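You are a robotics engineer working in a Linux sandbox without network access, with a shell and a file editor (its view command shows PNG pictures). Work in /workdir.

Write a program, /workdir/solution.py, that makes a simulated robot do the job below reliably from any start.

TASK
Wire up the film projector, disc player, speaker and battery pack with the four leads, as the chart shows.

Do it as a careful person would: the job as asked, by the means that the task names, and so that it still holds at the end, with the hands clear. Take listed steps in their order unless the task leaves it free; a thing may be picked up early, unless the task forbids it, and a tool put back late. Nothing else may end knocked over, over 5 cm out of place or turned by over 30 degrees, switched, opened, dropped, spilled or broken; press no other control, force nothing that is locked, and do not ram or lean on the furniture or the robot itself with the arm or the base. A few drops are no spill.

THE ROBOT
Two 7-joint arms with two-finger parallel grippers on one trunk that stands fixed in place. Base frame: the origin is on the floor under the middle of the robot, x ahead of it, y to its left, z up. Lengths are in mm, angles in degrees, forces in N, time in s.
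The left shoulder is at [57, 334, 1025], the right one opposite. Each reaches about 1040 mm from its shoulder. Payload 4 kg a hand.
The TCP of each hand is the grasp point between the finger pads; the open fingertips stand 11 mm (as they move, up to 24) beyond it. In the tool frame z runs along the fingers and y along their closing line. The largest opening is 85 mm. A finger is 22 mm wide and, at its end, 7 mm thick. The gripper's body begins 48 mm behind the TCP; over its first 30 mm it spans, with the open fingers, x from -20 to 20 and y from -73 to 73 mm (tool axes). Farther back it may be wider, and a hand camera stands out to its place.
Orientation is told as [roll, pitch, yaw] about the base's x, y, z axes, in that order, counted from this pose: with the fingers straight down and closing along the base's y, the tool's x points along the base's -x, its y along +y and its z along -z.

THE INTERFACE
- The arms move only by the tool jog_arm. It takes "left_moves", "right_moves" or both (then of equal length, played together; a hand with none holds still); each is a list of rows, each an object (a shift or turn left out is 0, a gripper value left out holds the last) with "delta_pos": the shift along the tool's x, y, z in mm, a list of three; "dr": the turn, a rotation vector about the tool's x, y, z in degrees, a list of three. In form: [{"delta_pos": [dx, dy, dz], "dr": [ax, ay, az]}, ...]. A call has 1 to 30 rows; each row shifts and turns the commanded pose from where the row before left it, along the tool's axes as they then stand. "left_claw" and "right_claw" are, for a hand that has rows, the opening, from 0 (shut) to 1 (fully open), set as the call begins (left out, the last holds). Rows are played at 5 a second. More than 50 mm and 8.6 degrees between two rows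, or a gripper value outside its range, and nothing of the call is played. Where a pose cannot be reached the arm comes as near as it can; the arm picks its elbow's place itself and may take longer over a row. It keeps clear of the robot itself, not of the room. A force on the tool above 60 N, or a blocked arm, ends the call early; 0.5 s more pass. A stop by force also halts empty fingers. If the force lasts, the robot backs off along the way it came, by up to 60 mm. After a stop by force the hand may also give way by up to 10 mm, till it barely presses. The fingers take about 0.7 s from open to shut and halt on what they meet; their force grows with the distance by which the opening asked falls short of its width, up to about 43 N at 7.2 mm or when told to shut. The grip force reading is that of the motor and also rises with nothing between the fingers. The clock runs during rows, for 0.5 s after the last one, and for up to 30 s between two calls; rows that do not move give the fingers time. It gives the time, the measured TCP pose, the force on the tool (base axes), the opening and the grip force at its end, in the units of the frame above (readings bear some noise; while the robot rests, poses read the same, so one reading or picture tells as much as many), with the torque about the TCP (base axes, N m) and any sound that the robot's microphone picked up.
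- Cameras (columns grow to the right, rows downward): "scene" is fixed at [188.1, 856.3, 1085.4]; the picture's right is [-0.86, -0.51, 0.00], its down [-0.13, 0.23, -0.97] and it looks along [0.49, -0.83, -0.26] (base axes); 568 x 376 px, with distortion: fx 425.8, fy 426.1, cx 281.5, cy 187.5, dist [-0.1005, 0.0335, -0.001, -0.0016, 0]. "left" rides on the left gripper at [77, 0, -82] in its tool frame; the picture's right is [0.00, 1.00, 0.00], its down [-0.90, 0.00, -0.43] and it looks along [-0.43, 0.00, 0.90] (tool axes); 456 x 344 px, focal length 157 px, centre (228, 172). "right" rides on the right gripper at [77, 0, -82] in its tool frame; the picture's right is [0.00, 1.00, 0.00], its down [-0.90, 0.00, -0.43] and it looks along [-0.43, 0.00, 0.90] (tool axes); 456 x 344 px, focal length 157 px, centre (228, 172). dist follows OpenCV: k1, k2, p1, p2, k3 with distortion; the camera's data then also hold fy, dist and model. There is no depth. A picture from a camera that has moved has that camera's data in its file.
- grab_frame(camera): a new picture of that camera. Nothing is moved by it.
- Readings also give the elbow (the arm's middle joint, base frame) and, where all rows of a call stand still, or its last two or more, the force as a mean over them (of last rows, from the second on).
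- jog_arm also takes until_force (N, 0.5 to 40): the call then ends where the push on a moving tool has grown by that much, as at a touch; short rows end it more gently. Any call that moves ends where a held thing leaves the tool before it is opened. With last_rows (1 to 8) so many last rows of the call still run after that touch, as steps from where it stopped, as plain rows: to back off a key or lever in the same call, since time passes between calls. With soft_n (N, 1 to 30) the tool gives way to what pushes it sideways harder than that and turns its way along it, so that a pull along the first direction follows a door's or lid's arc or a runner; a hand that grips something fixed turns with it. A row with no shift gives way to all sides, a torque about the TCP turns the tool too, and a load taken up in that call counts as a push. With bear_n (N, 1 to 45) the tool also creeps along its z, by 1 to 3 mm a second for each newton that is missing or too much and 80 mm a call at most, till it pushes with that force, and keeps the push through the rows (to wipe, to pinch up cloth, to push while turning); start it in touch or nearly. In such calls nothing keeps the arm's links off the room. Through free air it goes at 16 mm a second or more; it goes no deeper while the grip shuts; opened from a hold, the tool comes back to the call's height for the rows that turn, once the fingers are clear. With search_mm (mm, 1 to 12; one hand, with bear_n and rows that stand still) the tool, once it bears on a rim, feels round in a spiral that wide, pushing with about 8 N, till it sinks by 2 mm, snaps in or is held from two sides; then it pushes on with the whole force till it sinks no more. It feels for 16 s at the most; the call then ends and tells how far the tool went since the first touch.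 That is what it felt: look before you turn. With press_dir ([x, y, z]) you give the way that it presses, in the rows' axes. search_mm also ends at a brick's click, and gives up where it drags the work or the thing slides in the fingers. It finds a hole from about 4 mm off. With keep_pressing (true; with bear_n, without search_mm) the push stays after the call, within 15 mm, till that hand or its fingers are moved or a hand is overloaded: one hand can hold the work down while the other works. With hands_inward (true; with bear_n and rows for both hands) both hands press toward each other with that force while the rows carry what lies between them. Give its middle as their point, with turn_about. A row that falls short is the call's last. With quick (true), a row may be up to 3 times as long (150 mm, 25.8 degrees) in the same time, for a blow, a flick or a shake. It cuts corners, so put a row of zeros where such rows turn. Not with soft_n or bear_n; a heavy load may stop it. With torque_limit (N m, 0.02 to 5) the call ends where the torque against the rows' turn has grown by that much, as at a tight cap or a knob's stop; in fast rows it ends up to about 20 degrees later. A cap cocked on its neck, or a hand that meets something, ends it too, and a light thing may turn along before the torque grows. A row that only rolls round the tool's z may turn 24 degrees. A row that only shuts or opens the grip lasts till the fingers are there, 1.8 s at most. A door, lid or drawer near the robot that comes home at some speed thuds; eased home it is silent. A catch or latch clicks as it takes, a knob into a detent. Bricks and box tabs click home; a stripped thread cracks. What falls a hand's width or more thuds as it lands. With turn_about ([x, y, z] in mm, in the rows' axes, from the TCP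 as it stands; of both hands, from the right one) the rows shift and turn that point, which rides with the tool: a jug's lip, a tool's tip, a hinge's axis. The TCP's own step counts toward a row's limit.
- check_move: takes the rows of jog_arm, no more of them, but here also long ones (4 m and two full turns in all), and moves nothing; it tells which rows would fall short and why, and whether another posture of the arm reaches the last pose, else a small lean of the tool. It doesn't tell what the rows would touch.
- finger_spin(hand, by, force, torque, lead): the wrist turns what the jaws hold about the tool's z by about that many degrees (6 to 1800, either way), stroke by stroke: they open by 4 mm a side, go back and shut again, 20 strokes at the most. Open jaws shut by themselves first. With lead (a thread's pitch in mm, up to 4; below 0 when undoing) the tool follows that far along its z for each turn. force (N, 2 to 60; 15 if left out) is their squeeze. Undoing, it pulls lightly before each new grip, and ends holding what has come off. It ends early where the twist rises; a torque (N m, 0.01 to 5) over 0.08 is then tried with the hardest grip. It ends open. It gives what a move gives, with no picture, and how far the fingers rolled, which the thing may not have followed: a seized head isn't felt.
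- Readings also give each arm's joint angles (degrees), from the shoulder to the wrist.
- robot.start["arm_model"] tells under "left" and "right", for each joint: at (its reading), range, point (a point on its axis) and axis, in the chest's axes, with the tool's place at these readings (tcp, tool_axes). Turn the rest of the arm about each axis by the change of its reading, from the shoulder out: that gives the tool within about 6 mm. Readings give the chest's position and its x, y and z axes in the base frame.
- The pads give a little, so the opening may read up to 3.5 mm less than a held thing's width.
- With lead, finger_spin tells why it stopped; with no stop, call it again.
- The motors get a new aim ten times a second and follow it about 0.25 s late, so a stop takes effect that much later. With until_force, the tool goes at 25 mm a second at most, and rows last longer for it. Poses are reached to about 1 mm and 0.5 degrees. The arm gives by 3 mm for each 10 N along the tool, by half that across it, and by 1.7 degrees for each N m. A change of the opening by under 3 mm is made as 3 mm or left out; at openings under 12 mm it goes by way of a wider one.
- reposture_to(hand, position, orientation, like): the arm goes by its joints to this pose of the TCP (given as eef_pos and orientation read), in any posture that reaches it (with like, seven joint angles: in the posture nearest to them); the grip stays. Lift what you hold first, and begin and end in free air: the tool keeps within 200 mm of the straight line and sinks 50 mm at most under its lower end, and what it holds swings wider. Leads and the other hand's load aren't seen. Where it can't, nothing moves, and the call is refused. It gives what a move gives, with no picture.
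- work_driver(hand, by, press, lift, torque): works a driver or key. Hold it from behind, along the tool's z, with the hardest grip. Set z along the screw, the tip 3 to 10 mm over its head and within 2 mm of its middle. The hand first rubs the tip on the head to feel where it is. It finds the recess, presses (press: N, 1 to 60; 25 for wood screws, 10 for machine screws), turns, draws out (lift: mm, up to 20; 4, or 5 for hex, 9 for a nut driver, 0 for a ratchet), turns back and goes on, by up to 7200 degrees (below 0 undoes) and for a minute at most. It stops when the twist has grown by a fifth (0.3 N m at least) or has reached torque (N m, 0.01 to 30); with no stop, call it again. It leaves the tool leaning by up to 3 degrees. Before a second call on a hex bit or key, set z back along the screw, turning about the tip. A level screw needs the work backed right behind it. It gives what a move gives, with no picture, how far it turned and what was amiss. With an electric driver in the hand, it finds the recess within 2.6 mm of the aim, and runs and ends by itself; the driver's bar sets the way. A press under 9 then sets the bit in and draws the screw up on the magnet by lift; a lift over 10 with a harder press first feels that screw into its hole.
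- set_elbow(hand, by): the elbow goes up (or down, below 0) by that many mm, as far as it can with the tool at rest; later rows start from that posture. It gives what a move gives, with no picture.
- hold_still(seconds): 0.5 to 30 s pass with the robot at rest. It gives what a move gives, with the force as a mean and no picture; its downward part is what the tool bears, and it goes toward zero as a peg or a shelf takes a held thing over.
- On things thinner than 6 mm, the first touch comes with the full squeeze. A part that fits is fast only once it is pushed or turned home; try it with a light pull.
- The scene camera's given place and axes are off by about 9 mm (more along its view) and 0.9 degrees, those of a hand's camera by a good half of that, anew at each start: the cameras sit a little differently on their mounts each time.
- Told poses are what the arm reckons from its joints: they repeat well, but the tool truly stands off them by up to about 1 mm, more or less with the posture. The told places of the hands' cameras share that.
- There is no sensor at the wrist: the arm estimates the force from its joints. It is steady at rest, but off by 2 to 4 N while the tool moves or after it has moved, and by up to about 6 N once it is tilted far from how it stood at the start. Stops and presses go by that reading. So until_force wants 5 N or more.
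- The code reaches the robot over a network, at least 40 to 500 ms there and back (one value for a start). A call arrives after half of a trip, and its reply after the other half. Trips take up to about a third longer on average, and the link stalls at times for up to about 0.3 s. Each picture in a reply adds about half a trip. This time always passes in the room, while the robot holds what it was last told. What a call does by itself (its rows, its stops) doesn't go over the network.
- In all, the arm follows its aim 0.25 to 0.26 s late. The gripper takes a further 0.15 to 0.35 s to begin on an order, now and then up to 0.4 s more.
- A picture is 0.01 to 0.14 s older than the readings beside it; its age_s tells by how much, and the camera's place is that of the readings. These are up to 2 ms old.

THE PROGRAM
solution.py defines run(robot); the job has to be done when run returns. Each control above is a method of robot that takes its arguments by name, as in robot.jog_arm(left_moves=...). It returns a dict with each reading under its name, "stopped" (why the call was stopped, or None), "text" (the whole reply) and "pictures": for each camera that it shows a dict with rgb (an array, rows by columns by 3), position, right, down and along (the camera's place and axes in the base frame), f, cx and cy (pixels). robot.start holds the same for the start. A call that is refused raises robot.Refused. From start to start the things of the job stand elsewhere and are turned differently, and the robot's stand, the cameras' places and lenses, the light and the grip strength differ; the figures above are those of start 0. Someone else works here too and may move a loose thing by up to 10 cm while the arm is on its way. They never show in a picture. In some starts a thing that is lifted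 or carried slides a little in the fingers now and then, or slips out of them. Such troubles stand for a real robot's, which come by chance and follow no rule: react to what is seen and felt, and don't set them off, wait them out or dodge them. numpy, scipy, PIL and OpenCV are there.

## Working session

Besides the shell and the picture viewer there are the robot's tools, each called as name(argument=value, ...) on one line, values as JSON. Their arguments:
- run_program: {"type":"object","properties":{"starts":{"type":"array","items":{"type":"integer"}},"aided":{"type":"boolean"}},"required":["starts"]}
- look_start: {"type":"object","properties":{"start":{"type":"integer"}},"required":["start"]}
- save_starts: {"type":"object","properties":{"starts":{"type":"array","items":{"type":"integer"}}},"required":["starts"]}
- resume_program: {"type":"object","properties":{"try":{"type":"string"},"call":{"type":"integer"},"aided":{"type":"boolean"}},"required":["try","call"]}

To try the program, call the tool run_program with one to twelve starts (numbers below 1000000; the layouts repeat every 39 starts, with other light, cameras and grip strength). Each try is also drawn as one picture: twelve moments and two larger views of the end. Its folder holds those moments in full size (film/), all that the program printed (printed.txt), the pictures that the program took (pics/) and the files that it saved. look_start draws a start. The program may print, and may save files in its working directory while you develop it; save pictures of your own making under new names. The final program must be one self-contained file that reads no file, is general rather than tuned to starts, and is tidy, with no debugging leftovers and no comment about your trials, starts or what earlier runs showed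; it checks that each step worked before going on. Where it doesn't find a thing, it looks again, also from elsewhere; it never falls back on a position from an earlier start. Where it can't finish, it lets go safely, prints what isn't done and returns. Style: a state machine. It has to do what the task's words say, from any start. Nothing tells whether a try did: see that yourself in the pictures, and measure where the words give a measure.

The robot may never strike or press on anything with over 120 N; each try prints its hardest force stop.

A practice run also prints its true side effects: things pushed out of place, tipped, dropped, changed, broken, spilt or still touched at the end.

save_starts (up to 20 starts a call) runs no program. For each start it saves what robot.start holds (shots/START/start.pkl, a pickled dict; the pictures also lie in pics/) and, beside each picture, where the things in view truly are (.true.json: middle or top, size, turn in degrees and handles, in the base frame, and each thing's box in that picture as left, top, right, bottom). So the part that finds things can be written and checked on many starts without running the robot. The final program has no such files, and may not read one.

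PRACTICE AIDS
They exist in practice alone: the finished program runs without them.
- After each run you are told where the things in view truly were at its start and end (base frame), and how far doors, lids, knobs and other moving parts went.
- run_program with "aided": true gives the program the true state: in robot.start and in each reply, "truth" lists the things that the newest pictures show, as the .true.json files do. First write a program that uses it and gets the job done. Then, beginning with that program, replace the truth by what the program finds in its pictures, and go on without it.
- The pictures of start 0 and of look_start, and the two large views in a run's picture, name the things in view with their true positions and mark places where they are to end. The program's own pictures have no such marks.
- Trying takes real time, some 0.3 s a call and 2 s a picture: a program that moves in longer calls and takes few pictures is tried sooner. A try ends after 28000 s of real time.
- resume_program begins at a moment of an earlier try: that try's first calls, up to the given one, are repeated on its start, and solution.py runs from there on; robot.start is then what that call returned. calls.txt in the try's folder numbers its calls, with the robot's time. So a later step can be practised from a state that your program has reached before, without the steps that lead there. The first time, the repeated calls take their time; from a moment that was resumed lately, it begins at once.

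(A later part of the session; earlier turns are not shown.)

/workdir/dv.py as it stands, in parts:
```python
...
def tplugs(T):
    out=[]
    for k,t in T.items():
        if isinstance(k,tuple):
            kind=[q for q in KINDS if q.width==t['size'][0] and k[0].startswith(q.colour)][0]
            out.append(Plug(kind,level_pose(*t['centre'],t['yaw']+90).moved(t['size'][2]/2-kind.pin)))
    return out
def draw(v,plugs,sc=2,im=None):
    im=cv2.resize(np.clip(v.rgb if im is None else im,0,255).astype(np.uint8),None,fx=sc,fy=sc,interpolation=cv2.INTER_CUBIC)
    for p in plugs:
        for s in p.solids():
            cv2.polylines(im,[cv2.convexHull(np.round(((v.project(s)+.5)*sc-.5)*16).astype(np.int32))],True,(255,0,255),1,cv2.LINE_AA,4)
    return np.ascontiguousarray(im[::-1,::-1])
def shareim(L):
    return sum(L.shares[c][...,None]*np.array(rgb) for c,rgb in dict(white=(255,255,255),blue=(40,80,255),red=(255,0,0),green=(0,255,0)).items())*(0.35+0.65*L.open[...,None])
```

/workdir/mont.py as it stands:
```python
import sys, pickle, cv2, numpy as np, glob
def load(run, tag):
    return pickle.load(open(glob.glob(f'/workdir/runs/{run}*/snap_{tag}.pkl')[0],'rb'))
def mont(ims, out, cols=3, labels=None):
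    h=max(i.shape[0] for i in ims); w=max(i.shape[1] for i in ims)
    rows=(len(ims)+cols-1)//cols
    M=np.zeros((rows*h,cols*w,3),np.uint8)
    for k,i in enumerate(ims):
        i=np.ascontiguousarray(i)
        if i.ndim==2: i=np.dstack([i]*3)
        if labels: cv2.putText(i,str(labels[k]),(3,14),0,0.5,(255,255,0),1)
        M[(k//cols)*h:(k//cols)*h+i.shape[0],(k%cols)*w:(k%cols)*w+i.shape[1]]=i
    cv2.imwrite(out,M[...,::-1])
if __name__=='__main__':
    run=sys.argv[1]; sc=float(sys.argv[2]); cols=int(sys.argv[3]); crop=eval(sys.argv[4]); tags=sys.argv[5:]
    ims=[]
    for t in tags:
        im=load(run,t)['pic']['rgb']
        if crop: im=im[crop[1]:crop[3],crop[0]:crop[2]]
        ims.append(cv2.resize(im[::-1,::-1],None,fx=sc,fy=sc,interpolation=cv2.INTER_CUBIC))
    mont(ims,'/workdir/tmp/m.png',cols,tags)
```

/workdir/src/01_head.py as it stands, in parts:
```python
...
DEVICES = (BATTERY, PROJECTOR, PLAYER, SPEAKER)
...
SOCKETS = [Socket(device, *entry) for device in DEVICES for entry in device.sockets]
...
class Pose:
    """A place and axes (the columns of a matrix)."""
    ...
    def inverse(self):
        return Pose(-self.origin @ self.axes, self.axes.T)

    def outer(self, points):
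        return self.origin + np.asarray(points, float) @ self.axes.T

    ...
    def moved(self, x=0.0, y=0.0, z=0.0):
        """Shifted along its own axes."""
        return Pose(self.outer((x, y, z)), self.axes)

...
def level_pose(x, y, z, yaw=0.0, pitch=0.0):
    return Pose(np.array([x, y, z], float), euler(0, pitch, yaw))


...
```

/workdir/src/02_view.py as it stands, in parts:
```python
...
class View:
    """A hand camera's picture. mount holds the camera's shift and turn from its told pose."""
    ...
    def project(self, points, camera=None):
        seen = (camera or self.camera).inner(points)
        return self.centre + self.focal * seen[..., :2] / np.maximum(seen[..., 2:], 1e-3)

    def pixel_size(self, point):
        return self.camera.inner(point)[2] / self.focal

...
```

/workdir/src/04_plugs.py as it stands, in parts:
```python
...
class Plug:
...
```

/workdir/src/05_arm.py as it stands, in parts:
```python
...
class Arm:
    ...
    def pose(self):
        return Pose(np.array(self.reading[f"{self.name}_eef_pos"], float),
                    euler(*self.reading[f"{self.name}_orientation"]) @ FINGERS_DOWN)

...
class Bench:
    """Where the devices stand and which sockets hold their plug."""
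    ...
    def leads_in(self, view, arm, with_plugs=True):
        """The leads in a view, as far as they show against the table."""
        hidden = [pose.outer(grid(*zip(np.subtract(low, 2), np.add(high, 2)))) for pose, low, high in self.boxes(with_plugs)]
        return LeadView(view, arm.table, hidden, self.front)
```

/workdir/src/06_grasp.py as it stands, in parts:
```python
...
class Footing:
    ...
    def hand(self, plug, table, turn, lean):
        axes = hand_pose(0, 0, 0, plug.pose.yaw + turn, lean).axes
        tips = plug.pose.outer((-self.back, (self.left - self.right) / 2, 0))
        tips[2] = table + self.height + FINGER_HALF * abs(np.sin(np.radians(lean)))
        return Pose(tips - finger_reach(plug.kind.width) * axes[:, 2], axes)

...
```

```bash
cd /workdir; ls runs | tail -3; grep -v "^  #\(choose\|approach\|plan\|lay_down\|grip\)" runs/011_start0/printed.txt | cut -c1-260 | head -90
```

```text
009_start7
010_start0
011_start0
  #survey -> CALIBRATE v10 t=36 
  #calibrate -> CHOOSE v29 t=87 
  #cal [(array([ 2.4, -1.5,  1.9, -0.7, -0.1, -0.6]), np.float64(740.73)), (array([-2.7,  5.5, -9.3, -0.1, -0.3,  0.2]), np.float64(740.42))] {'b': array([730.4, 179.6,   0.1]), 'd': array([714.9, 368.1,   0.6]), 's': array([ 716.7, -261.2,    0.2]), 'f': arra
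  #search red [('barrel', array([686.2,  25.7]), -24, 0.84), ('barrel', array([652. , -56.9]), -23, 0.82)]
  #stereo dz 1.26 pitch -9.4 score 0.87 | used dz 1.26 true-est [ 1.3  0.5 -2.1] dyaw 1 tilt 90
  #hold w 12.0 dz -1.60 pitch -1.9 true-est [ 0.4  0.8 -2. ] dyaw 1 tilt 90
  #hold w 12.0 dz -0.90 pitch 0.3 true-est [ 1.1  1.7 -2.2] dyaw 0 tilt 63
  #sees False [730.4 179.6   0.1] [730. 180.  -0.]
  #sees True [730.6 179.5  -0.3] [730. 180.  -0.]
  #sight -> PUSH v37 t=111 left
  #press barrel FAIL  stopped in row 3 (left hand): the held thing left the tool;  maxF 37 lat [3.1 8.6] off [2.3 4.6] -0.7:5 -0.8:9 -0.7:14 -0.7:18 -0.7:22 0.4:23 0.5:26 0.8:33 2.6:34 4.0:35 6.7:37 8.1:36 8.6:37 15.4:5
19 V of the battery pack: the plug has slipped out of the fingers
  #push -> CHOOSE v37 t=138 left
  #search red [('barrel', array([696.6, 146.3]), -2, 0.77), ('barrel', array([635.1,  -7.5]), -50, 0.78)]
  #stereo dz 0.69 pitch -4.2 score 0.79 | used dz 0.00 true-est [ 0.4 -0.3 -0.4] dyaw 0 tilt 90
  #hold w 12.0 dz 1.42 pitch -15.5 true-est [ 0.4 -0.2 -0.4] dyaw -0 tilt 90
  #hold w 12.0 dz -0.63 pitch 0.4 true-est [ 0.2 -0.5 -0.4] dyaw -0 tilt 72
19 V IN of the film projector: the plug has slid in the fingers
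  #sight -> LAY_DOWN v42 t=161 right
19 V IN of the film projector: the plug is laid down to be taken anew
  #search green [('jack', array([ 653. , -196.5]), -8, 0.75), ('jack', array([ 639.1, -295.4]), -8, 0.79)]
  #stereo dz 0.39 pitch -10.6 score 0.87 | used dz 0.00 true-est [ 0.3 -0.7 -0.9] dyaw -0 tilt 90
  #hold w 10.8 dz 1.14 pitch -8.7 true-est [ 0.3 -0.2  0.1] dyaw -0 tilt 90
  #hold w 10.8 dz 2.26 pitch -4.6 true-est [ 0.9 -0.1 -0.1] dyaw 0 tilt 72
  #sees False [ 716.7 -261.2    0.2] [ 730. -265.   -0.]
  #sees True [ 730.4 -264.5    0.6] [ 730. -265.   -0.]
  #sight -> PUSH v52 t=192 right
  #press jack SNAP snap  maxF 22 lat [3.4 1.9] off [0.8 1.4] -0.2:-1 1.6:1 2.4:6 5.4:6 6.5:9 7.0:13 7.7:15 9.4:19 9.8:22 12.2:21
  #push -> RELEASE v52 t=207 right
SOUND IN of the speaker: plugged in
  #release -> CHOOSE v52 t=212 right
  #search green [('jack', array([ 661.7, -185.2]), 3, 0.82)]
  #stereo dz 1.00 pitch -9.3 score 0.90 | used dz 0.00 true-est [-0.6 -0.   0.1] dyaw 1 tilt 90
  #hold w 10.8 dz 0.72 pitch -6.5 true-est [-0.6 -0.  -0.9] dyaw -1 tilt 90
  #hold w 10.8 dz 0.16 pitch -2.4 true-est [ 0.2 -0.1 -0.9] dyaw 3 tilt 72
  #sees False [731.1 -45.    0.2] [730. -45.  -0.]
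  #sees True [730.3 -44.8  -0.1] [730. -45.  -0.]
  #sight -> PUSH v61 t=236 right
  #press jack SNAP snap  maxF 23 lat [2.8 3.6] off [0.2 0.7] 0.5:1 2.2:2 3.2:5 4.1:9 7.7:7 8.1:10 8.5:14 9.1:18 10.7:19 10.9:23 15.0:19
  #push -> RELEASE v61 t=253 right
SOUND OUT of the film projector: plugged in
  #release -> CHOOSE v61 t=258 right
  #search blue [('HDMI', array([654.1, 164.8]), -1, 0.87), ('HDMI', array([ 649.7, -104.5]), -3, 0.89)]
  #stereo dz 0.76 pitch -2.6 score 0.89 | used dz 0.00 true-est [ 0.   0.5 -0.4] dyaw 0 tilt 90
  #hold w 20.8 dz 1.38 pitch -10.3 true-est [ 0.   0.6 -0.4] dyaw 0 tilt 90
  #hold w 20.8 dz 3.14 pitch -9.4 true-est [ 0.2  0.2 -0.8] dyaw -0 tilt 72
VIDEO IN of the film projector: the plug has slid in the fingers
  #sight -> LAY_DOWN v66 t=287 right
VIDEO IN of the film projector: the plug is laid down to be taken anew
  #search blue [('HDMI', array([654.6, 165.3]), 0, 0.9), ('HDMI', array([ 640.9, -103.3]), -1, 0.86)]
  #stereo dz 0.51 pitch -1.7 score 0.91 | used dz 0.00 true-est [ 0.4  1.3 -0.7] dyaw 0 tilt 90
  #hold w 21.2 dz -0.03 pitch -3.3 true-est [ 0.4  0.7 -0.7] dyaw 0 tilt 90
  #hold w 21.2 dz -0.11 pitch 0.3 true-est [ 0.4 -0.1 -1.3] dyaw -1 tilt 72
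  #sees False [714.9 368.1   0.6] [715. 369.  -0.]
  #sees True [715.  368.4   0.5] [715. 369.  -0.]
  #sight -> PUSH v75 t=323 left
  #press HDMI SNAP snap  maxF 18 lat [6.9 4.5] off [2.2 0.4] -0.3:2 0.5:6 2.0:9 2.3:13 3.5:14 6.2:14 9.3:13 13.4:8 15.7:9 15.7:15 18.4:17 18.4:18 22.2:13
  #push -> RELEASE v75 t=343 left
VIDEO OUT of the disc player: plugged in
  #release -> CHOOSE v75 t=348 left
  #search blue [('HDMI', array([621.3, -41.3]), -63, 0.89)]
VIDEO IN of the film projector: there is no room for the fingers at the plug
  #search white [('USB-C', array([539.2, 438.9]), 9, 0.88), ('USB-A', array([560.9, 300.5]), 9, 0.88)]
  #stereo dz 2.53 pitch -8.9 score 0.89 | used dz 2.53 true-est [ 0.6  0.3 -3.3] dyaw -0 tilt 90
  #hold w 16.8 dz -2.79 pitch 1.4 true-est [ 0.6  0.1 -3.3] dyaw -0 tilt 90
  #hold w 16.8 dz -1.83 pitch 5.2 true-est [ 0.5  0.1 -2.5] dyaw 0 tilt 65
  #sees False [730.6 179.5  -0.3] [731. 180.  -0.]
  #sees True [731.1 180.2   0. ] [731. 180.  -0.]
  #sight -> PUSH v88 t=412 left
  #press USB-A FAIL   maxF 41 lat [ 1.9 18.6] off [0.8 7.6] -0.8:4 -0.7:10 -0.6:13 -0.6:19 -0.6:24 -0.6:26 -0.6:32 -0.6:35 -0.6:38 -0.5:41 -0.4:41 14.0:29 14.0:35 14.0:40
5 V of the battery pack: the plug didn't go home
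  #push -> SIGHT v88 t=436 left
  #hold w 16.8 dz -19.97 pitch 32.1 true-est [-10.5  -0.   -3.1] dyaw 0 tilt 37
5 V of the battery pack: the plug has slid in the fingers
  #sight -> LAY_DOWN v89 t=437 left
  #MOVE SHORT left [636.8 211.  768.7  -0.   11.5  -0. ] [638.2 212.  777.5  -0.2  11.8  -0.1] [ 0.7 -2.9  2.3] stopped in row 3 (left hand): the force on the tool changed by as much as was asked; the commanded p
5 V of the battery pack: the plug is laid down to be taken anew
  #search white [('USB-C', array([552.5, 424.6]), 54, 0.89), ('USB-A', array([636. , 210.2]), 2, 0.86)]
  #stereo dz 1.91 pitch -6.4 score 0.88 | used dz 1.91 true-est [ 1.2  0.7 -3.1] dyaw -0 tilt 90
  #hold w 12.8 dz -1.95 pitch 0.1 true-est [ 1.4  0.3 -2.1] dyaw -1 tilt 90
  #hold w 13.2 dz -1.46 pitch 2.5 true-est [ 1.6  0.2 -2.1] dyaw 0 tilt 66
  #sees False [729.2 368.6   0.5] [729.  369.6   1. ]
  #sees True [729.  368.8   1.4] [729.  369.6   1. ]
  #sight -> PUSH v99 t=474 left
  #press USB-C FAIL  stopped in row 3 (left hand): the arm was blocked (hand on s maxF 38 lat [ 9.9 17. ] off [2.6 8.4] -1.8:7 -1.2:9 1.4:8 1.7:14 1.7:17 1.7:23 1.7:27 1.7:30 1.7:31 2.2:31 14.0:29 14.2:29 13.9:36 14.0:35 14.1:38 14.1:37 14.1:37 14.2:36 14.1:34
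5 V IN of the disc player: the plug didn't go home
  #push -> SIGHT v99 t=508 left
  #hold w 12.8 dz -17.42 pitch 32.0 true-est [-7.5  1.1 -2.5] dyaw -0 tilt 35
5 V IN of the disc player: the plug has slid in the fingers
  #sight -> LAY_DOWN v100 t=509 left
```

```bash
cd /workdir; grep "#press" runs/011_start0/printed.txt | cut -c1-400; grep -c SHORT runs/011_start0/printed.txt; grep "#hold" runs/011_start0/printed.txt | awk '{print $3,$5,$7}' | paste - - | sort | head -50
```

```text
  #press barrel FAIL  stopped in row 3 (left hand): the held thing left the tool;  maxF 37 lat [3.1 8.6] off [2.3 4.6] -0.7:5 -0.8:9 -0.7:14 -0.7:18 -0.7:22 0.4:23 0.5:26 0.8:33 2.6:34 4.0:35 6.7:37 8.1:36 8.6:37 15.4:5
  #press jack SNAP snap  maxF 22 lat [3.4 1.9] off [0.8 1.4] -0.2:-1 1.6:1 2.4:6 5.4:6 6.5:9 7.0:13 7.7:15 9.4:19 9.8:22 12.2:21
  #press jack SNAP snap  maxF 23 lat [2.8 3.6] off [0.2 0.7] 0.5:1 2.2:2 3.2:5 4.1:9 7.7:7 8.1:10 8.5:14 9.1:18 10.7:19 10.9:23 15.0:19
  #press HDMI SNAP snap  maxF 18 lat [6.9 4.5] off [2.2 0.4] -0.3:2 0.5:6 2.0:9 2.3:13 3.5:14 6.2:14 9.3:13 13.4:8 15.7:9 15.7:15 18.4:17 18.4:18 22.2:13
  #press USB-A FAIL   maxF 41 lat [ 1.9 18.6] off [0.8 7.6] -0.8:4 -0.7:10 -0.6:13 -0.6:19 -0.6:24 -0.6:26 -0.6:32 -0.6:35 -0.6:38 -0.5:41 -0.4:41 14.0:29 14.0:35 14.0:40
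  #press USB-C FAIL  stopped in row 3 (left hand): the arm was blocked (hand on s maxF 38 lat [ 9.9 17. ] off [2.6 8.4] -1.8:7 -1.2:9 1.4:8 1.7:14 1.7:17 1.7:23 1.7:27 1.7:30 1.7:31 2.2:31 14.0:29 14.2:29 13.9:36 14.0:35 14.1:38 14.1:37 14.1:37 14.2:36 14.1:34 14.1:35 14.2:36 13.8:2
  #press barrel SNAP snap  maxF 23 lat [2.6 3.2] off [0.5 0.6] 0.7:2 1.7:4 2.4:10 3.7:10 4.5:15 4.9:18 5.6:23 9.6:18
  #press USB-A FAIL  stopped in row 3 (left hand): the arm was blocked; the comma maxF 42 lat [4.4 4.9] off [0.6 2.3] -1.3:3 -1.2:7 -1.3:13 -1.2:18 -1.2:20 -1.2:26 -1.2:29 -1.2:31 -1.3:38 -1.3:42 -1.3:39 -1.3:40 -1.3:41 -1.3:40 -1.3:38 -1.2:2
  #press USB-C FAIL  stopped in row 3 (left hand): the arm was blocked (hand on s maxF 35 lat [ 7.  17.5] off [1.3 7.7] -1.4:3 -1.4:11 -1.3:14 -1.4:18 -1.3:23 -1.4:25 -1.3:28 -1.3:28 -1.3:29 -1.2:30 3.5:31 10.4:33 10.4:34 10.2:35 10.3:34 10.0:32 10.3:33 10.3:33 10.2:34 10.3:33 10.3:4
  #press USB-A FAIL  stopped in row 3 (left hand): the arm was blocked; the comma maxF 42 lat [2.4 6.5] off [1.  1.9] -0.2:4 -0.2:8 -0.2:13 -0.1:17 -0.2:20 -0.1:27 -0.1:31 -0.1:35 -0.1:42 -0.0:41 0.0:41 -0.0:42 -0.1:41 -0.0:41 -0.1:40 -0.1:39 0.9:4
  #press USB-A FAIL  stopped in row 3 (left hand): the arm was blocked; the comma maxF 43 lat [3.8 5.9] off [0.7 1.3] -0.2:3 -0.2:7 -0.2:7 -0.2:12 -0.1:16 -0.1:22 -0.1:28 -0.1:31 -0.1:35 -0.1:39 -0.1:42 -0.1:42 -0.1:41 -0.1:41 -0.1:41 -0.1:43 -0.1:3
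  #press USB-A SNAP snap  maxF 19 lat [2.5 8.3] off [0.5 1.2] -0.5:0 1.2:2 2.2:5 2.7:10 4.3:15 4.8:19 8.6:13
  #press USB-C FAIL  stopped in row 3 (left hand): the arm was blocked; the comma maxF 32 lat [5.9 5.7] off [0.5 2.2] -1.8:5 -1.8:8 -1.8:15 -1.9:22 -1.8:25 -1.8:27 -1.7:28 -1.7:31 -1.8:31 -1.8:31 -1.7:32 -1.7:32 -1.7:32 -1.6:32 -1.4:1
  #press USB-C FAIL  stopped in row 3 (left hand): the arm was blocked; the comma maxF 33 lat [7.1 7.5] off [0.4 1.1] -1.7:3 -1.7:9 -1.7:14 -1.6:20 -1.6:24 -1.6:29 -1.6:33 -1.3:32 -1.3:32 -1.3:33 -1.3:32 -1.2:33 -1.2:33 -1.1:33 -1.2:33 -1.3:4
  #press USB-C FAIL  stopped in row 3 (left hand): the arm was blocked; the comma maxF 34 lat [7.2 5.3] off [0.4 1.2] -1.7:4 -1.7:8 -1.7:14 -1.7:20 -1.6:25 -1.6:29 -1.6:30 -1.6:31 -1.6:31 -1.6:32 -1.5:34 -1.5:34 -1.6:33 -1.6:33 -1.5:34 -1.6:4
  #press USB-C FAIL  stopped in row 3 (left hand): the arm was blocked; the comma maxF 34 lat [6.  8.1] off [0.3 1.1] -1.1:6 -1.0:10 -1.1:16 -1.0:20 -1.0:25 -0.9:30 -0.9:32 -0.9:32 -1.0:32 -0.9:32 -1.0:31 -1.0:32 -1.0:34 -0.9:33 -0.9:33 -0.8:5
  #press USB-C SNAP snap  maxF 11 lat [2.2 4.3] off [0.3 0.3] -1.0:2 0.2:6 0.9:11 3.0:11 5.2:11
4
10.8 0.72 -6.5	10.8 0.16 -2.4
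10.8 1.14 -8.7	10.8 2.26 -4.6
11.6 1.48 -12.9	11.6 -1.57 1.3
11.6 1.88 -13.3	11.6 -2.95 3.1
11.6 2.06 -18.9	11.6 -2.31 1.1
11.6 2.08 -11.7	11.6 -2.63 3.0
11.6 2.11 -13.8	11.6 -2.12 3.7
11.6 2.11 -18.2	11.6 -1.15 -0.3
11.6 2.15 -21.6	11.6 0.70 -3.9
11.6 2.71 -19.1	11.6 -2.13 3.2
12.0 -1.60 -1.9	12.0 -0.90 0.3
12.0 1.13 -8.4	12.0 0.24 -3.1
12.0 1.42 -15.5	12.0 -0.63 0.4
12.0 1.49 -12.3	12.0 -3.01 4.5
12.0 1.74 -12.7	12.0 -2.23 3.5
12.0 2.15 -14.2	12.0 -2.95 4.5
12.8 -1.30 1.8	12.8 -2.45 3.0
12.8 -2.51 4.3	12.8 -3.19 5.4
13.2 -0.41 1.9	13.2 -17.78 34.2
13.2 -1.46 2.5	12.8 -17.42 32.0
13.2 -2.28 1.0	12.8 -1.91 3.5
16.8 -19.97 32.1	12.8 -1.95 0.1
16.8 -2.79 1.4	16.8 -1.83 5.2
16.8 -2.91 4.9	16.8 -0.41 -0.5
16.8 -4.60 8.4	13.2 -1.86 0.2
17.2 -1.56 1.3	17.2 -1.48 3.8
17.2 -1.92 3.7	17.2 -1.25 2.9
20.8 -0.29 -3.0	20.8 2.04 -6.4
20.8 -0.39 -2.5	20.8 3.03 -7.5
20.8 -0.45 -2.8	20.8 0.17 -1.9
20.8 -0.67 -2.4	20.8 1.26 -5.4
20.8 -0.69 -2.5	20.8 3.11 -8.7
20.8 -0.97 -2.0	20.8 4.30 -10.3
20.8 0.20 -6.5	21.2 1.23 -5.2
20.8 0.50 -3.3	21.2 4.81 -11.6
20.8 0.72 -3.1	20.8 5.09 -10.9
20.8 1.38 -10.3	20.8 3.14 -9.4
21.2 -0.03 -3.3	21.2 -0.11 0.3
21.2 -0.92 -1.7	21.2 5.05 -12.7
```

```bash
cd /workdir; cat >> dv.py <<'E'
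def load(run,n):
    d=pickle.load(open(glob.glob(f'/workdir/runs/{run}*')[0]+'/v%03d.pkl'%n,'rb'))
    v=View(d['pic'],Pose(*d['hand']),d['opening'],d['mount'])
    b=Bench(); b.faces={q:level_pose(*d['faces'][q.name]) for q in DEVICES if q.name in d['faces']}
    b.filled={s for s in SOCKETS if (s.device.name,s.label) in d['filled']}
    class A: table=d['table']
    d['v']=v; d['bench']=b; d['A']=A
    d['T']={(t['name'] if 'plug' not in t['name'] else (t['name'],tuple(t['centre']))):t for t in d['truth']}
    return d
def crop(v,im,point,sc,r=(40,50)):
    u,w=v.project(point); H,W=v.rgb.shape[:2]; u=int((W-1-u)*sc); w=int((H-1-w)*sc)
    im=np.pad(im,((r[1]*sc,)*2,(r[0]*sc,)*2,(0,0)))
    return im[max(w,0):max(w,0)+2*r[1]*sc,max(u,0):max(u,0)+2*r[0]*sc]
E
cat > t5.py <<'E'
from dv import *
ims=[];lab=[]
for n,col in ((31,'red'),(32,'red'),(33,'red'),(34,'red'),(81,'white'),(82,'white'),(83,'white'),(84,'white'),(63,'blue'),(64,'blue'),(65,'blue'),(66,'blue')):
    d=load('011',n); v=d['v']; L=d['bench'].leads_in(v,d['A'])
    P=[p for p in tplugs(d['T']) if p.kind.colour==col]; p=min(P,key=lambda p:np.linalg.norm((p.middle-v.hand.origin)[:2]))
    t=[t for k,t in d['T'].items() if isinstance(k,tuple) and np.linalg.norm(np.array(k[1])-p.middle)<10][0]
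    c=np.array(t['centre'])+(0,0,d['table']-740)
    p=Plug(p.kind,level_pose(*c,t['yaw']+90,90-t['tilt']).moved(t['size'][2]/2-p.kind.pin))
    ims+=[crop(v,draw(v,[p],5),p.middle,5,(20,33)),crop(v,draw(v,[p],5,shareim(L)),p.middle,5,(20,33))]; lab+=[f'{n} {d["state"]}','']
mont(ims,'tmp/m.png',8,lab)
E
python t5.py
```

```text
(no output)
```

View /workdir/tmp/m.png

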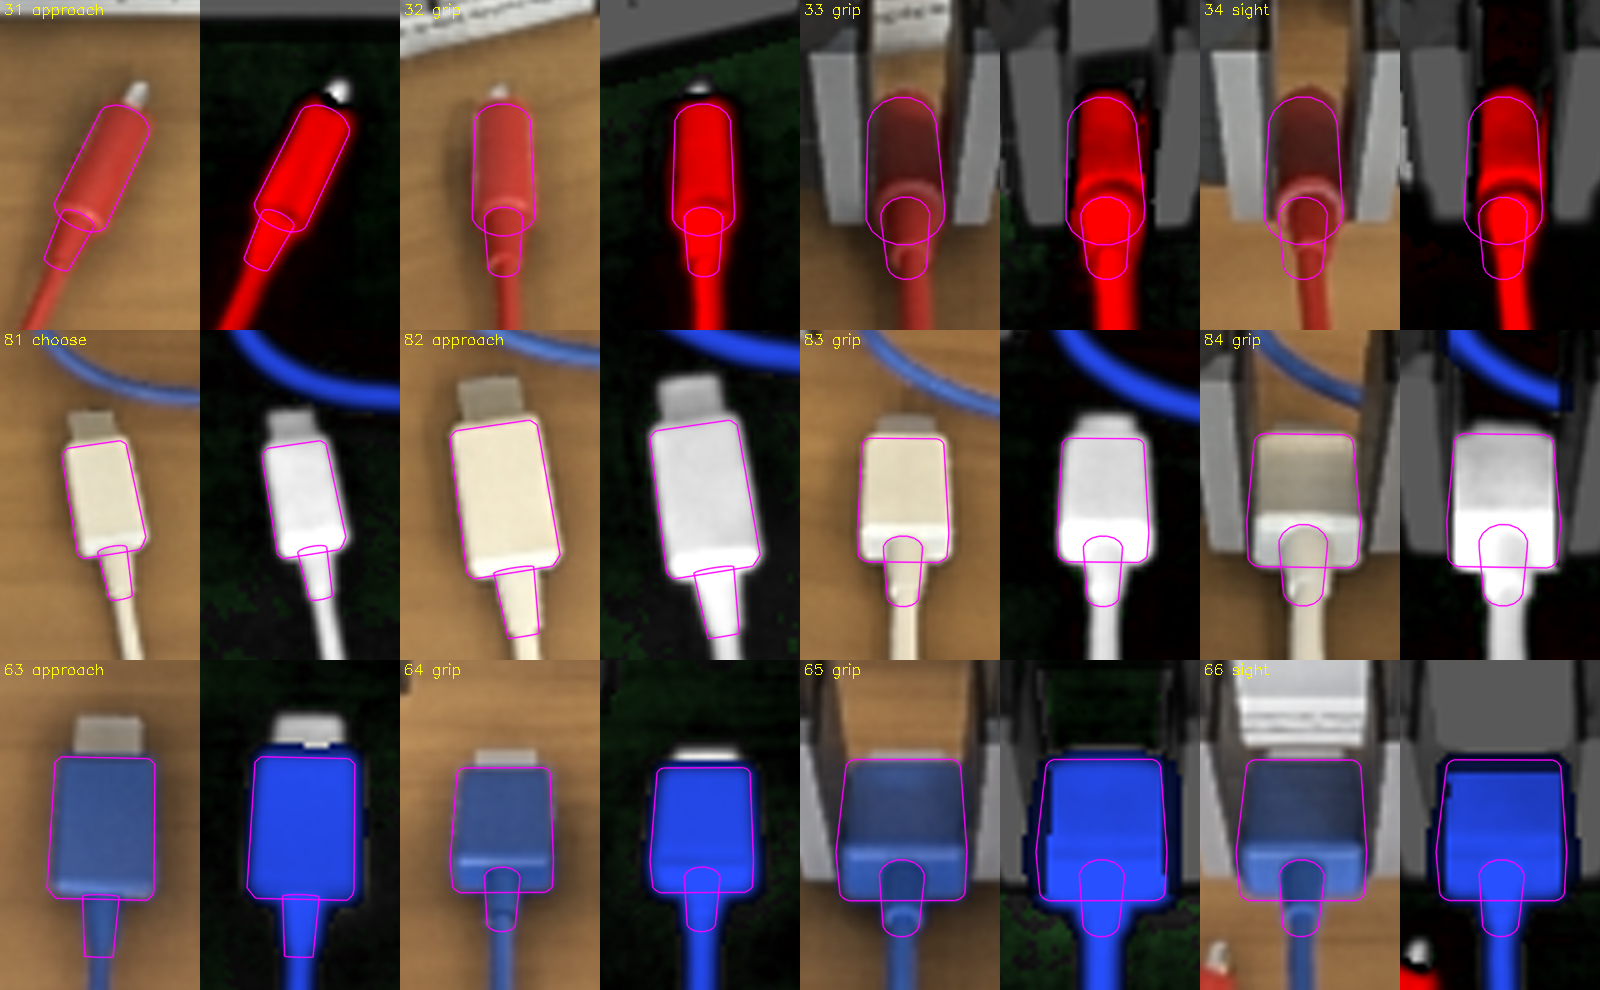

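```bash
cd /workdir; cat > t6.py <<'E'
from dv import *
import sys
run=sys.argv[1]
N=len(glob.glob(glob.glob(f'runs/{run}*')[0]+'/v*.pkl'))
st=[pickle.load(open(glob.glob(f'runs/{run}*')[0]+'/v%03d.pkl'%n,'rb')) for n in range(1,N+1)]
def tplug(d):
    v=d['v']; P=tplugs(d['T']); p=min(P,key=lambda p:np.linalg.norm(p.middle-v.hand.outer((0,0,20))))
    t=[t for k,t in d['T'].items() if isinstance(k,tuple) and np.linalg.norm(np.array(k[1])-p.middle)<10][0]
    c=np.array(t['centre'])+(0,0,d['table']-740)
    return Plug(p.kind,level_pose(*c,t['yaw']+90,90-t['tilt']).moved(t['size'][2]/2-p.kind.pin))
def feats(d,held,kind):
    v=d['v']; pose=v.hand@held
    L=d['bench'].leads_in(v,d['A'])
    g=cv2.GaussianBlur(np.log(v.rgb.mean(2)+20),(0,0),0.7)
    mag=np.sqrt(np.abs(cv2.Sobel(g,-1,0,1)))
    def patch(im,pt,hw,hh):
        u=v.project(pose.outer(pt)); w=hw/v.pixel_size(pose.outer(pt))
        cols,rows=np.meshgrid(u[0]+np.arange(-w,w+.01,.5),u[1]+np.arange(-hh,hh+.01,.25))
        return cv2.remap(im,cols.astype(np.float32),rows.astype(np.float32),cv2.INTER_LINEAR)
    return lambda m:(patch(mag,(-kind.length,0,kind.height/4),kind.width/2-1.5,6+m),patch(L.shares[kind.colour],(0,0,kind.height/2),kind.width/2-3,4+m),patch(L.shares[kind.colour],(-kind.length,0,-kind.height/2),kind.width/2+1,6+m))
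ref=None
for n in range(2,N+1):
    s=st[n-1]
    if s['state']=='grip' and st[n-2]['state']=='grip':
        d=load(run,n); p=tplug(d); held=d['v'].hand.inverse()@p.pose; held=Pose(held.origin*(1,0,1),held.axes); ref=feats(d,held,p.kind)(0); kind=p.kind; out=[]
        m=n+1
        while m<=N and st[m-1]['state']=='sight':
            e=load(run,m); now=feats(e,held,kind)(6); r=[]
            for a,b in zip(ref,now):
                c=cv2.matchTemplate(b,a,cv2.TM_CCOEFF_NORMED).ravel(); r.append('%4.1f(%.2f)'%((c.argmax()-24)/4,c.max()))
            if m-n in (1,2,5) or m==N or st[m]['state']!='sight': out.append(' '.join(r))
            m+=1
        print(n,kind.name[:5].ljust(5),' | '.join(out[:3]))
E
python t6.py 011; python - <<'E'
import sys; sys.path.insert(0,'/workdir')
from dv import *
ims=[];lab=[]
for n in (35,36,37,50,52,73):
    d=load('011',n); v=d['v']
    im=v.rgb*(0.55+0.45*v.clear[...,None])+ (1-v.clear[...,None])*np.array([0,0,60])
    ims.append(draw(v,[],2,im)[120:480,200:712]); lab.append(n)
mont(ims,'tmp/m.png',3,lab)
E
```

```text
33 barre  0.2(0.84)  0.8(0.98)  2.5(0.94) | -0.2(0.89) -0.5(0.95)  2.8(0.94) |  0.2(0.91)  1.0(0.99)  2.0(0.98)
41 barre  0.5(0.78)  0.5(0.99)  2.8(0.91)Traceback (most recent call last):
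  File "/workdir/t6.py", line 30, in <module>
    c=cv2.matchTemplate(b,a,cv2.TM_CCOEFF_NORMED).ravel(); r.append('%4.1f(%.2f)'%((c.argmax()-24)/4,c.max()))
      ~~~~~~~~~~~~~~~~~^^^^^^^^^^^^^^^^^^^^^^^^^^
cv2.error: OpenCV(4.12.0) /io/opencv/modules/imgproc/src/templmatch.cpp:1179: error: (-215:Assertion failed) _img.size().height <= _templ.size().height && _img.size().width <= _templ.size().width in function 'matchTemplate'
```

View /workdir/tmp/m.png

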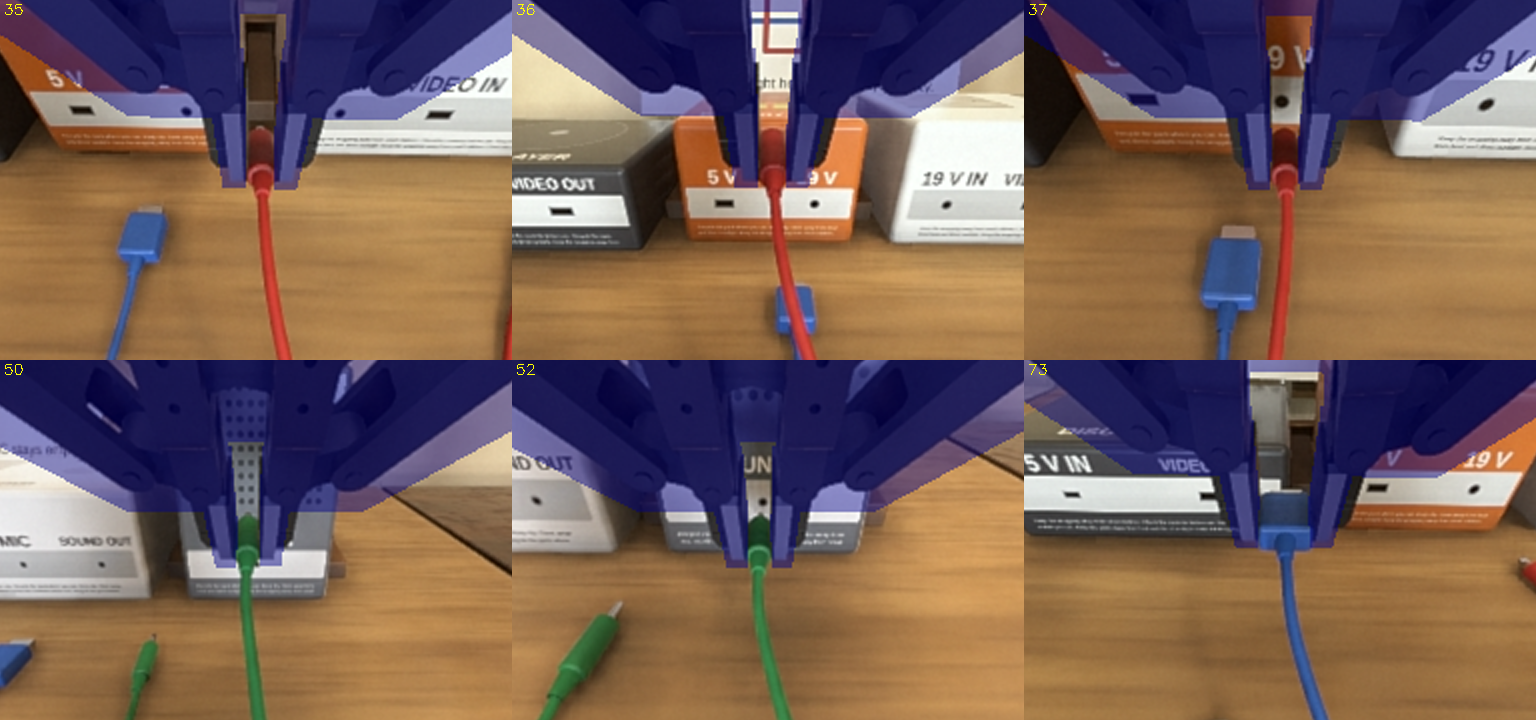

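```bash
cd /workdir; sed -i 's|w=hw/v.pixel_size(pose.outer(pt))|w=round(hw/0.75)|' t6.py; python t6.py 011
```

```text
33 barre  0.2(0.83)  0.8(0.97)  2.5(0.94) | -0.2(0.89) -0.5(0.94)  2.8(0.94) |  0.2(0.91)  1.0(0.99)  2.0(0.98)
41 barre  0.5(0.75)  0.5(0.99)  2.8(0.92)
47 jack   0.0(0.89) -0.2(0.95)  2.5(0.97) |  0.0(0.95) -0.8(0.96)  3.2(0.97) |  0.5(0.91) -0.2(0.97)  3.2(0.95)
56 jack   0.0(0.70) -0.5(0.98)  1.8(0.93) | -0.5(0.76) -0.2(0.96)  1.8(0.98) | -0.5(0.79) -0.8(0.96)  0.8(0.94)
65 HDMI   0.2(0.81) -0.2(0.98)  1.8(0.98)
71 HDMI  -0.2(0.92)  0.5(0.97)  1.2(0.98) | -1.0(0.94) -0.2(0.99)  0.5(0.98) | -0.2(0.97)  1.2(0.99)  0.2(0.99)
84 USB-A  0.8(0.86)  1.8(0.99)  1.8(0.96) | -0.2(0.87)  1.8(0.95)  1.0(0.98) | -1.5(0.34) -6.0(0.00) -4.0(0.88)
94 USB-C  2.2(0.60)  1.2(0.92)  0.2(0.86) |  2.2(0.65)  2.2(0.04)  1.0(0.89) |  2.5(0.64) -6.0(0.42)  0.5(0.92)
116 barre -0.2(0.95) -0.2(0.97)  2.0(0.98) |  0.0(0.93) -0.5(0.96)  2.8(0.95) | -0.2(0.96) -0.2(0.95)  1.8(0.98)
129 USB-A  0.5(0.60)  0.8(0.99)  0.2(0.92) | -0.8(0.62)  0.8(0.94) -0.2(0.95) | -1.5(0.72) -1.5(0.99) -1.0(0.96)
140 USB-C  0.5(0.82)  2.0(0.98)  1.0(0.92) | -0.2(0.76)  3.8(0.00)  0.2(0.98) |  0.0(0.27) -3.0(0.02) -1.5(0.73)
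152 barre  1.0(0.64)  0.8(0.94)  3.5(0.79)
158 HDMI  -0.2(0.67)  0.2(1.00)  1.0(0.98) |  0.0(0.70)  1.0(0.98)  1.2(0.98) |  0.2(0.71)  1.2(0.99)  1.0(0.96)
168 HDMI   0.0(0.76)  0.5(0.99)  1.0(0.99)
174 USB-A  2.5(0.52)  0.8(0.99) -0.5(0.89) |  2.2(0.42)  1.8(0.97) -0.8(0.93) |  2.8(0.50)  6.0(0.46) -0.8(0.95)
193 USB-C  0.0(0.76)  1.0(0.99)  0.2(0.91) | -1.0(0.78)  3.5(0.00) -0.5(0.97) |  0.0(0.74)  4.5(0.00)  0.2(0.97)
218 barre  0.0(0.80) -0.5(0.99)  2.2(0.95)
224 barre  0.0(0.82) -0.8(0.99)  2.2(0.96)
230 HDMI   0.5(0.82)  1.0(1.00)  1.5(0.94)
236 HDMI   0.0(0.80)  0.8(0.97)  1.2(0.96)
242 barre  0.2(0.78) -1.0(0.98)  3.0(0.96)
248 barre -0.5(0.82) -1.0(0.99)  1.8(0.92)
254 HDMI  -0.2(0.81)  0.5(0.99)  0.8(0.99)
260 HDMI   0.0(0.76)  0.8(0.98)  1.0(0.96)
266 barre -0.2(0.82) -0.8(0.96)  2.0(0.92)
272 barre  0.2(0.81) -0.5(0.98)  2.5(0.97)
278 HDMI  -0.5(0.81)  0.2(0.99)  0.5(0.99) | -0.2(0.80)  0.0(0.99)  0.8(0.98) | -0.5(0.79)  0.5(0.99) -0.5(0.98)
288 HDMI   0.0(0.87)  1.0(0.99)  1.8(0.98)
294 barre  0.2(0.82) -0.5(0.99)  2.5(0.96)
300 barre  0.0(0.80) -0.2(0.98)  2.0(0.97)
306 HDMI  -1.0(0.79) -0.2(0.99)  0.2(0.99)
312 HDMI   0.0(0.79)  0.8(0.99)  1.2(0.98)
318 barre -0.2(0.83) -0.8(0.98)  2.0(0.94)
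324 barre  0.5(0.80) -0.2(0.99)  2.8(0.95)
```

```bash
cd /workdir; ls -l --time-style=full-iso runs/011_start0/{v001.pkl,v030.pkl,v100.pkl,v326.pkl,film.png,solution.py} | cut -c25-; du -sh runs/011_start0; df -h /workdir | tail -1; python - <<'E'
import sys; sys.path.insert(0,'/workdir')
from dv import *
ims=[];lab=[]
for n in (76,77,78,79,80,322):
    d=load('011',n); v=d['v']
    ims.append(draw(v,[],1)[100:]); lab.append(f'{n} {d["state"]} {d["arm"]}')
mont(ims,'tmp/m.png',3,lab)
E
```

```text
 1614317 1970-01-01 00:00:00.000000000 +0000 runs/011_start0/film.png
   70140 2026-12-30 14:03:33.311113568 +0000 runs/011_start0/solution.py
  473454 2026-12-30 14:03:35.581987932 +0000 runs/011_start0/v001.pkl
  474175 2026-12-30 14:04:50.791350376 +0000 runs/011_start0/v030.pkl
  473974 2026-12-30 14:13:56.911034151 +0000 runs/011_start0/v100.pkl
  474261 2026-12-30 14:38:52.704337055 +0000 runs/011_start0/v326.pkl
221M	runs/011_start0
/dev/vda        252G  2.0G   80G   3% /
```

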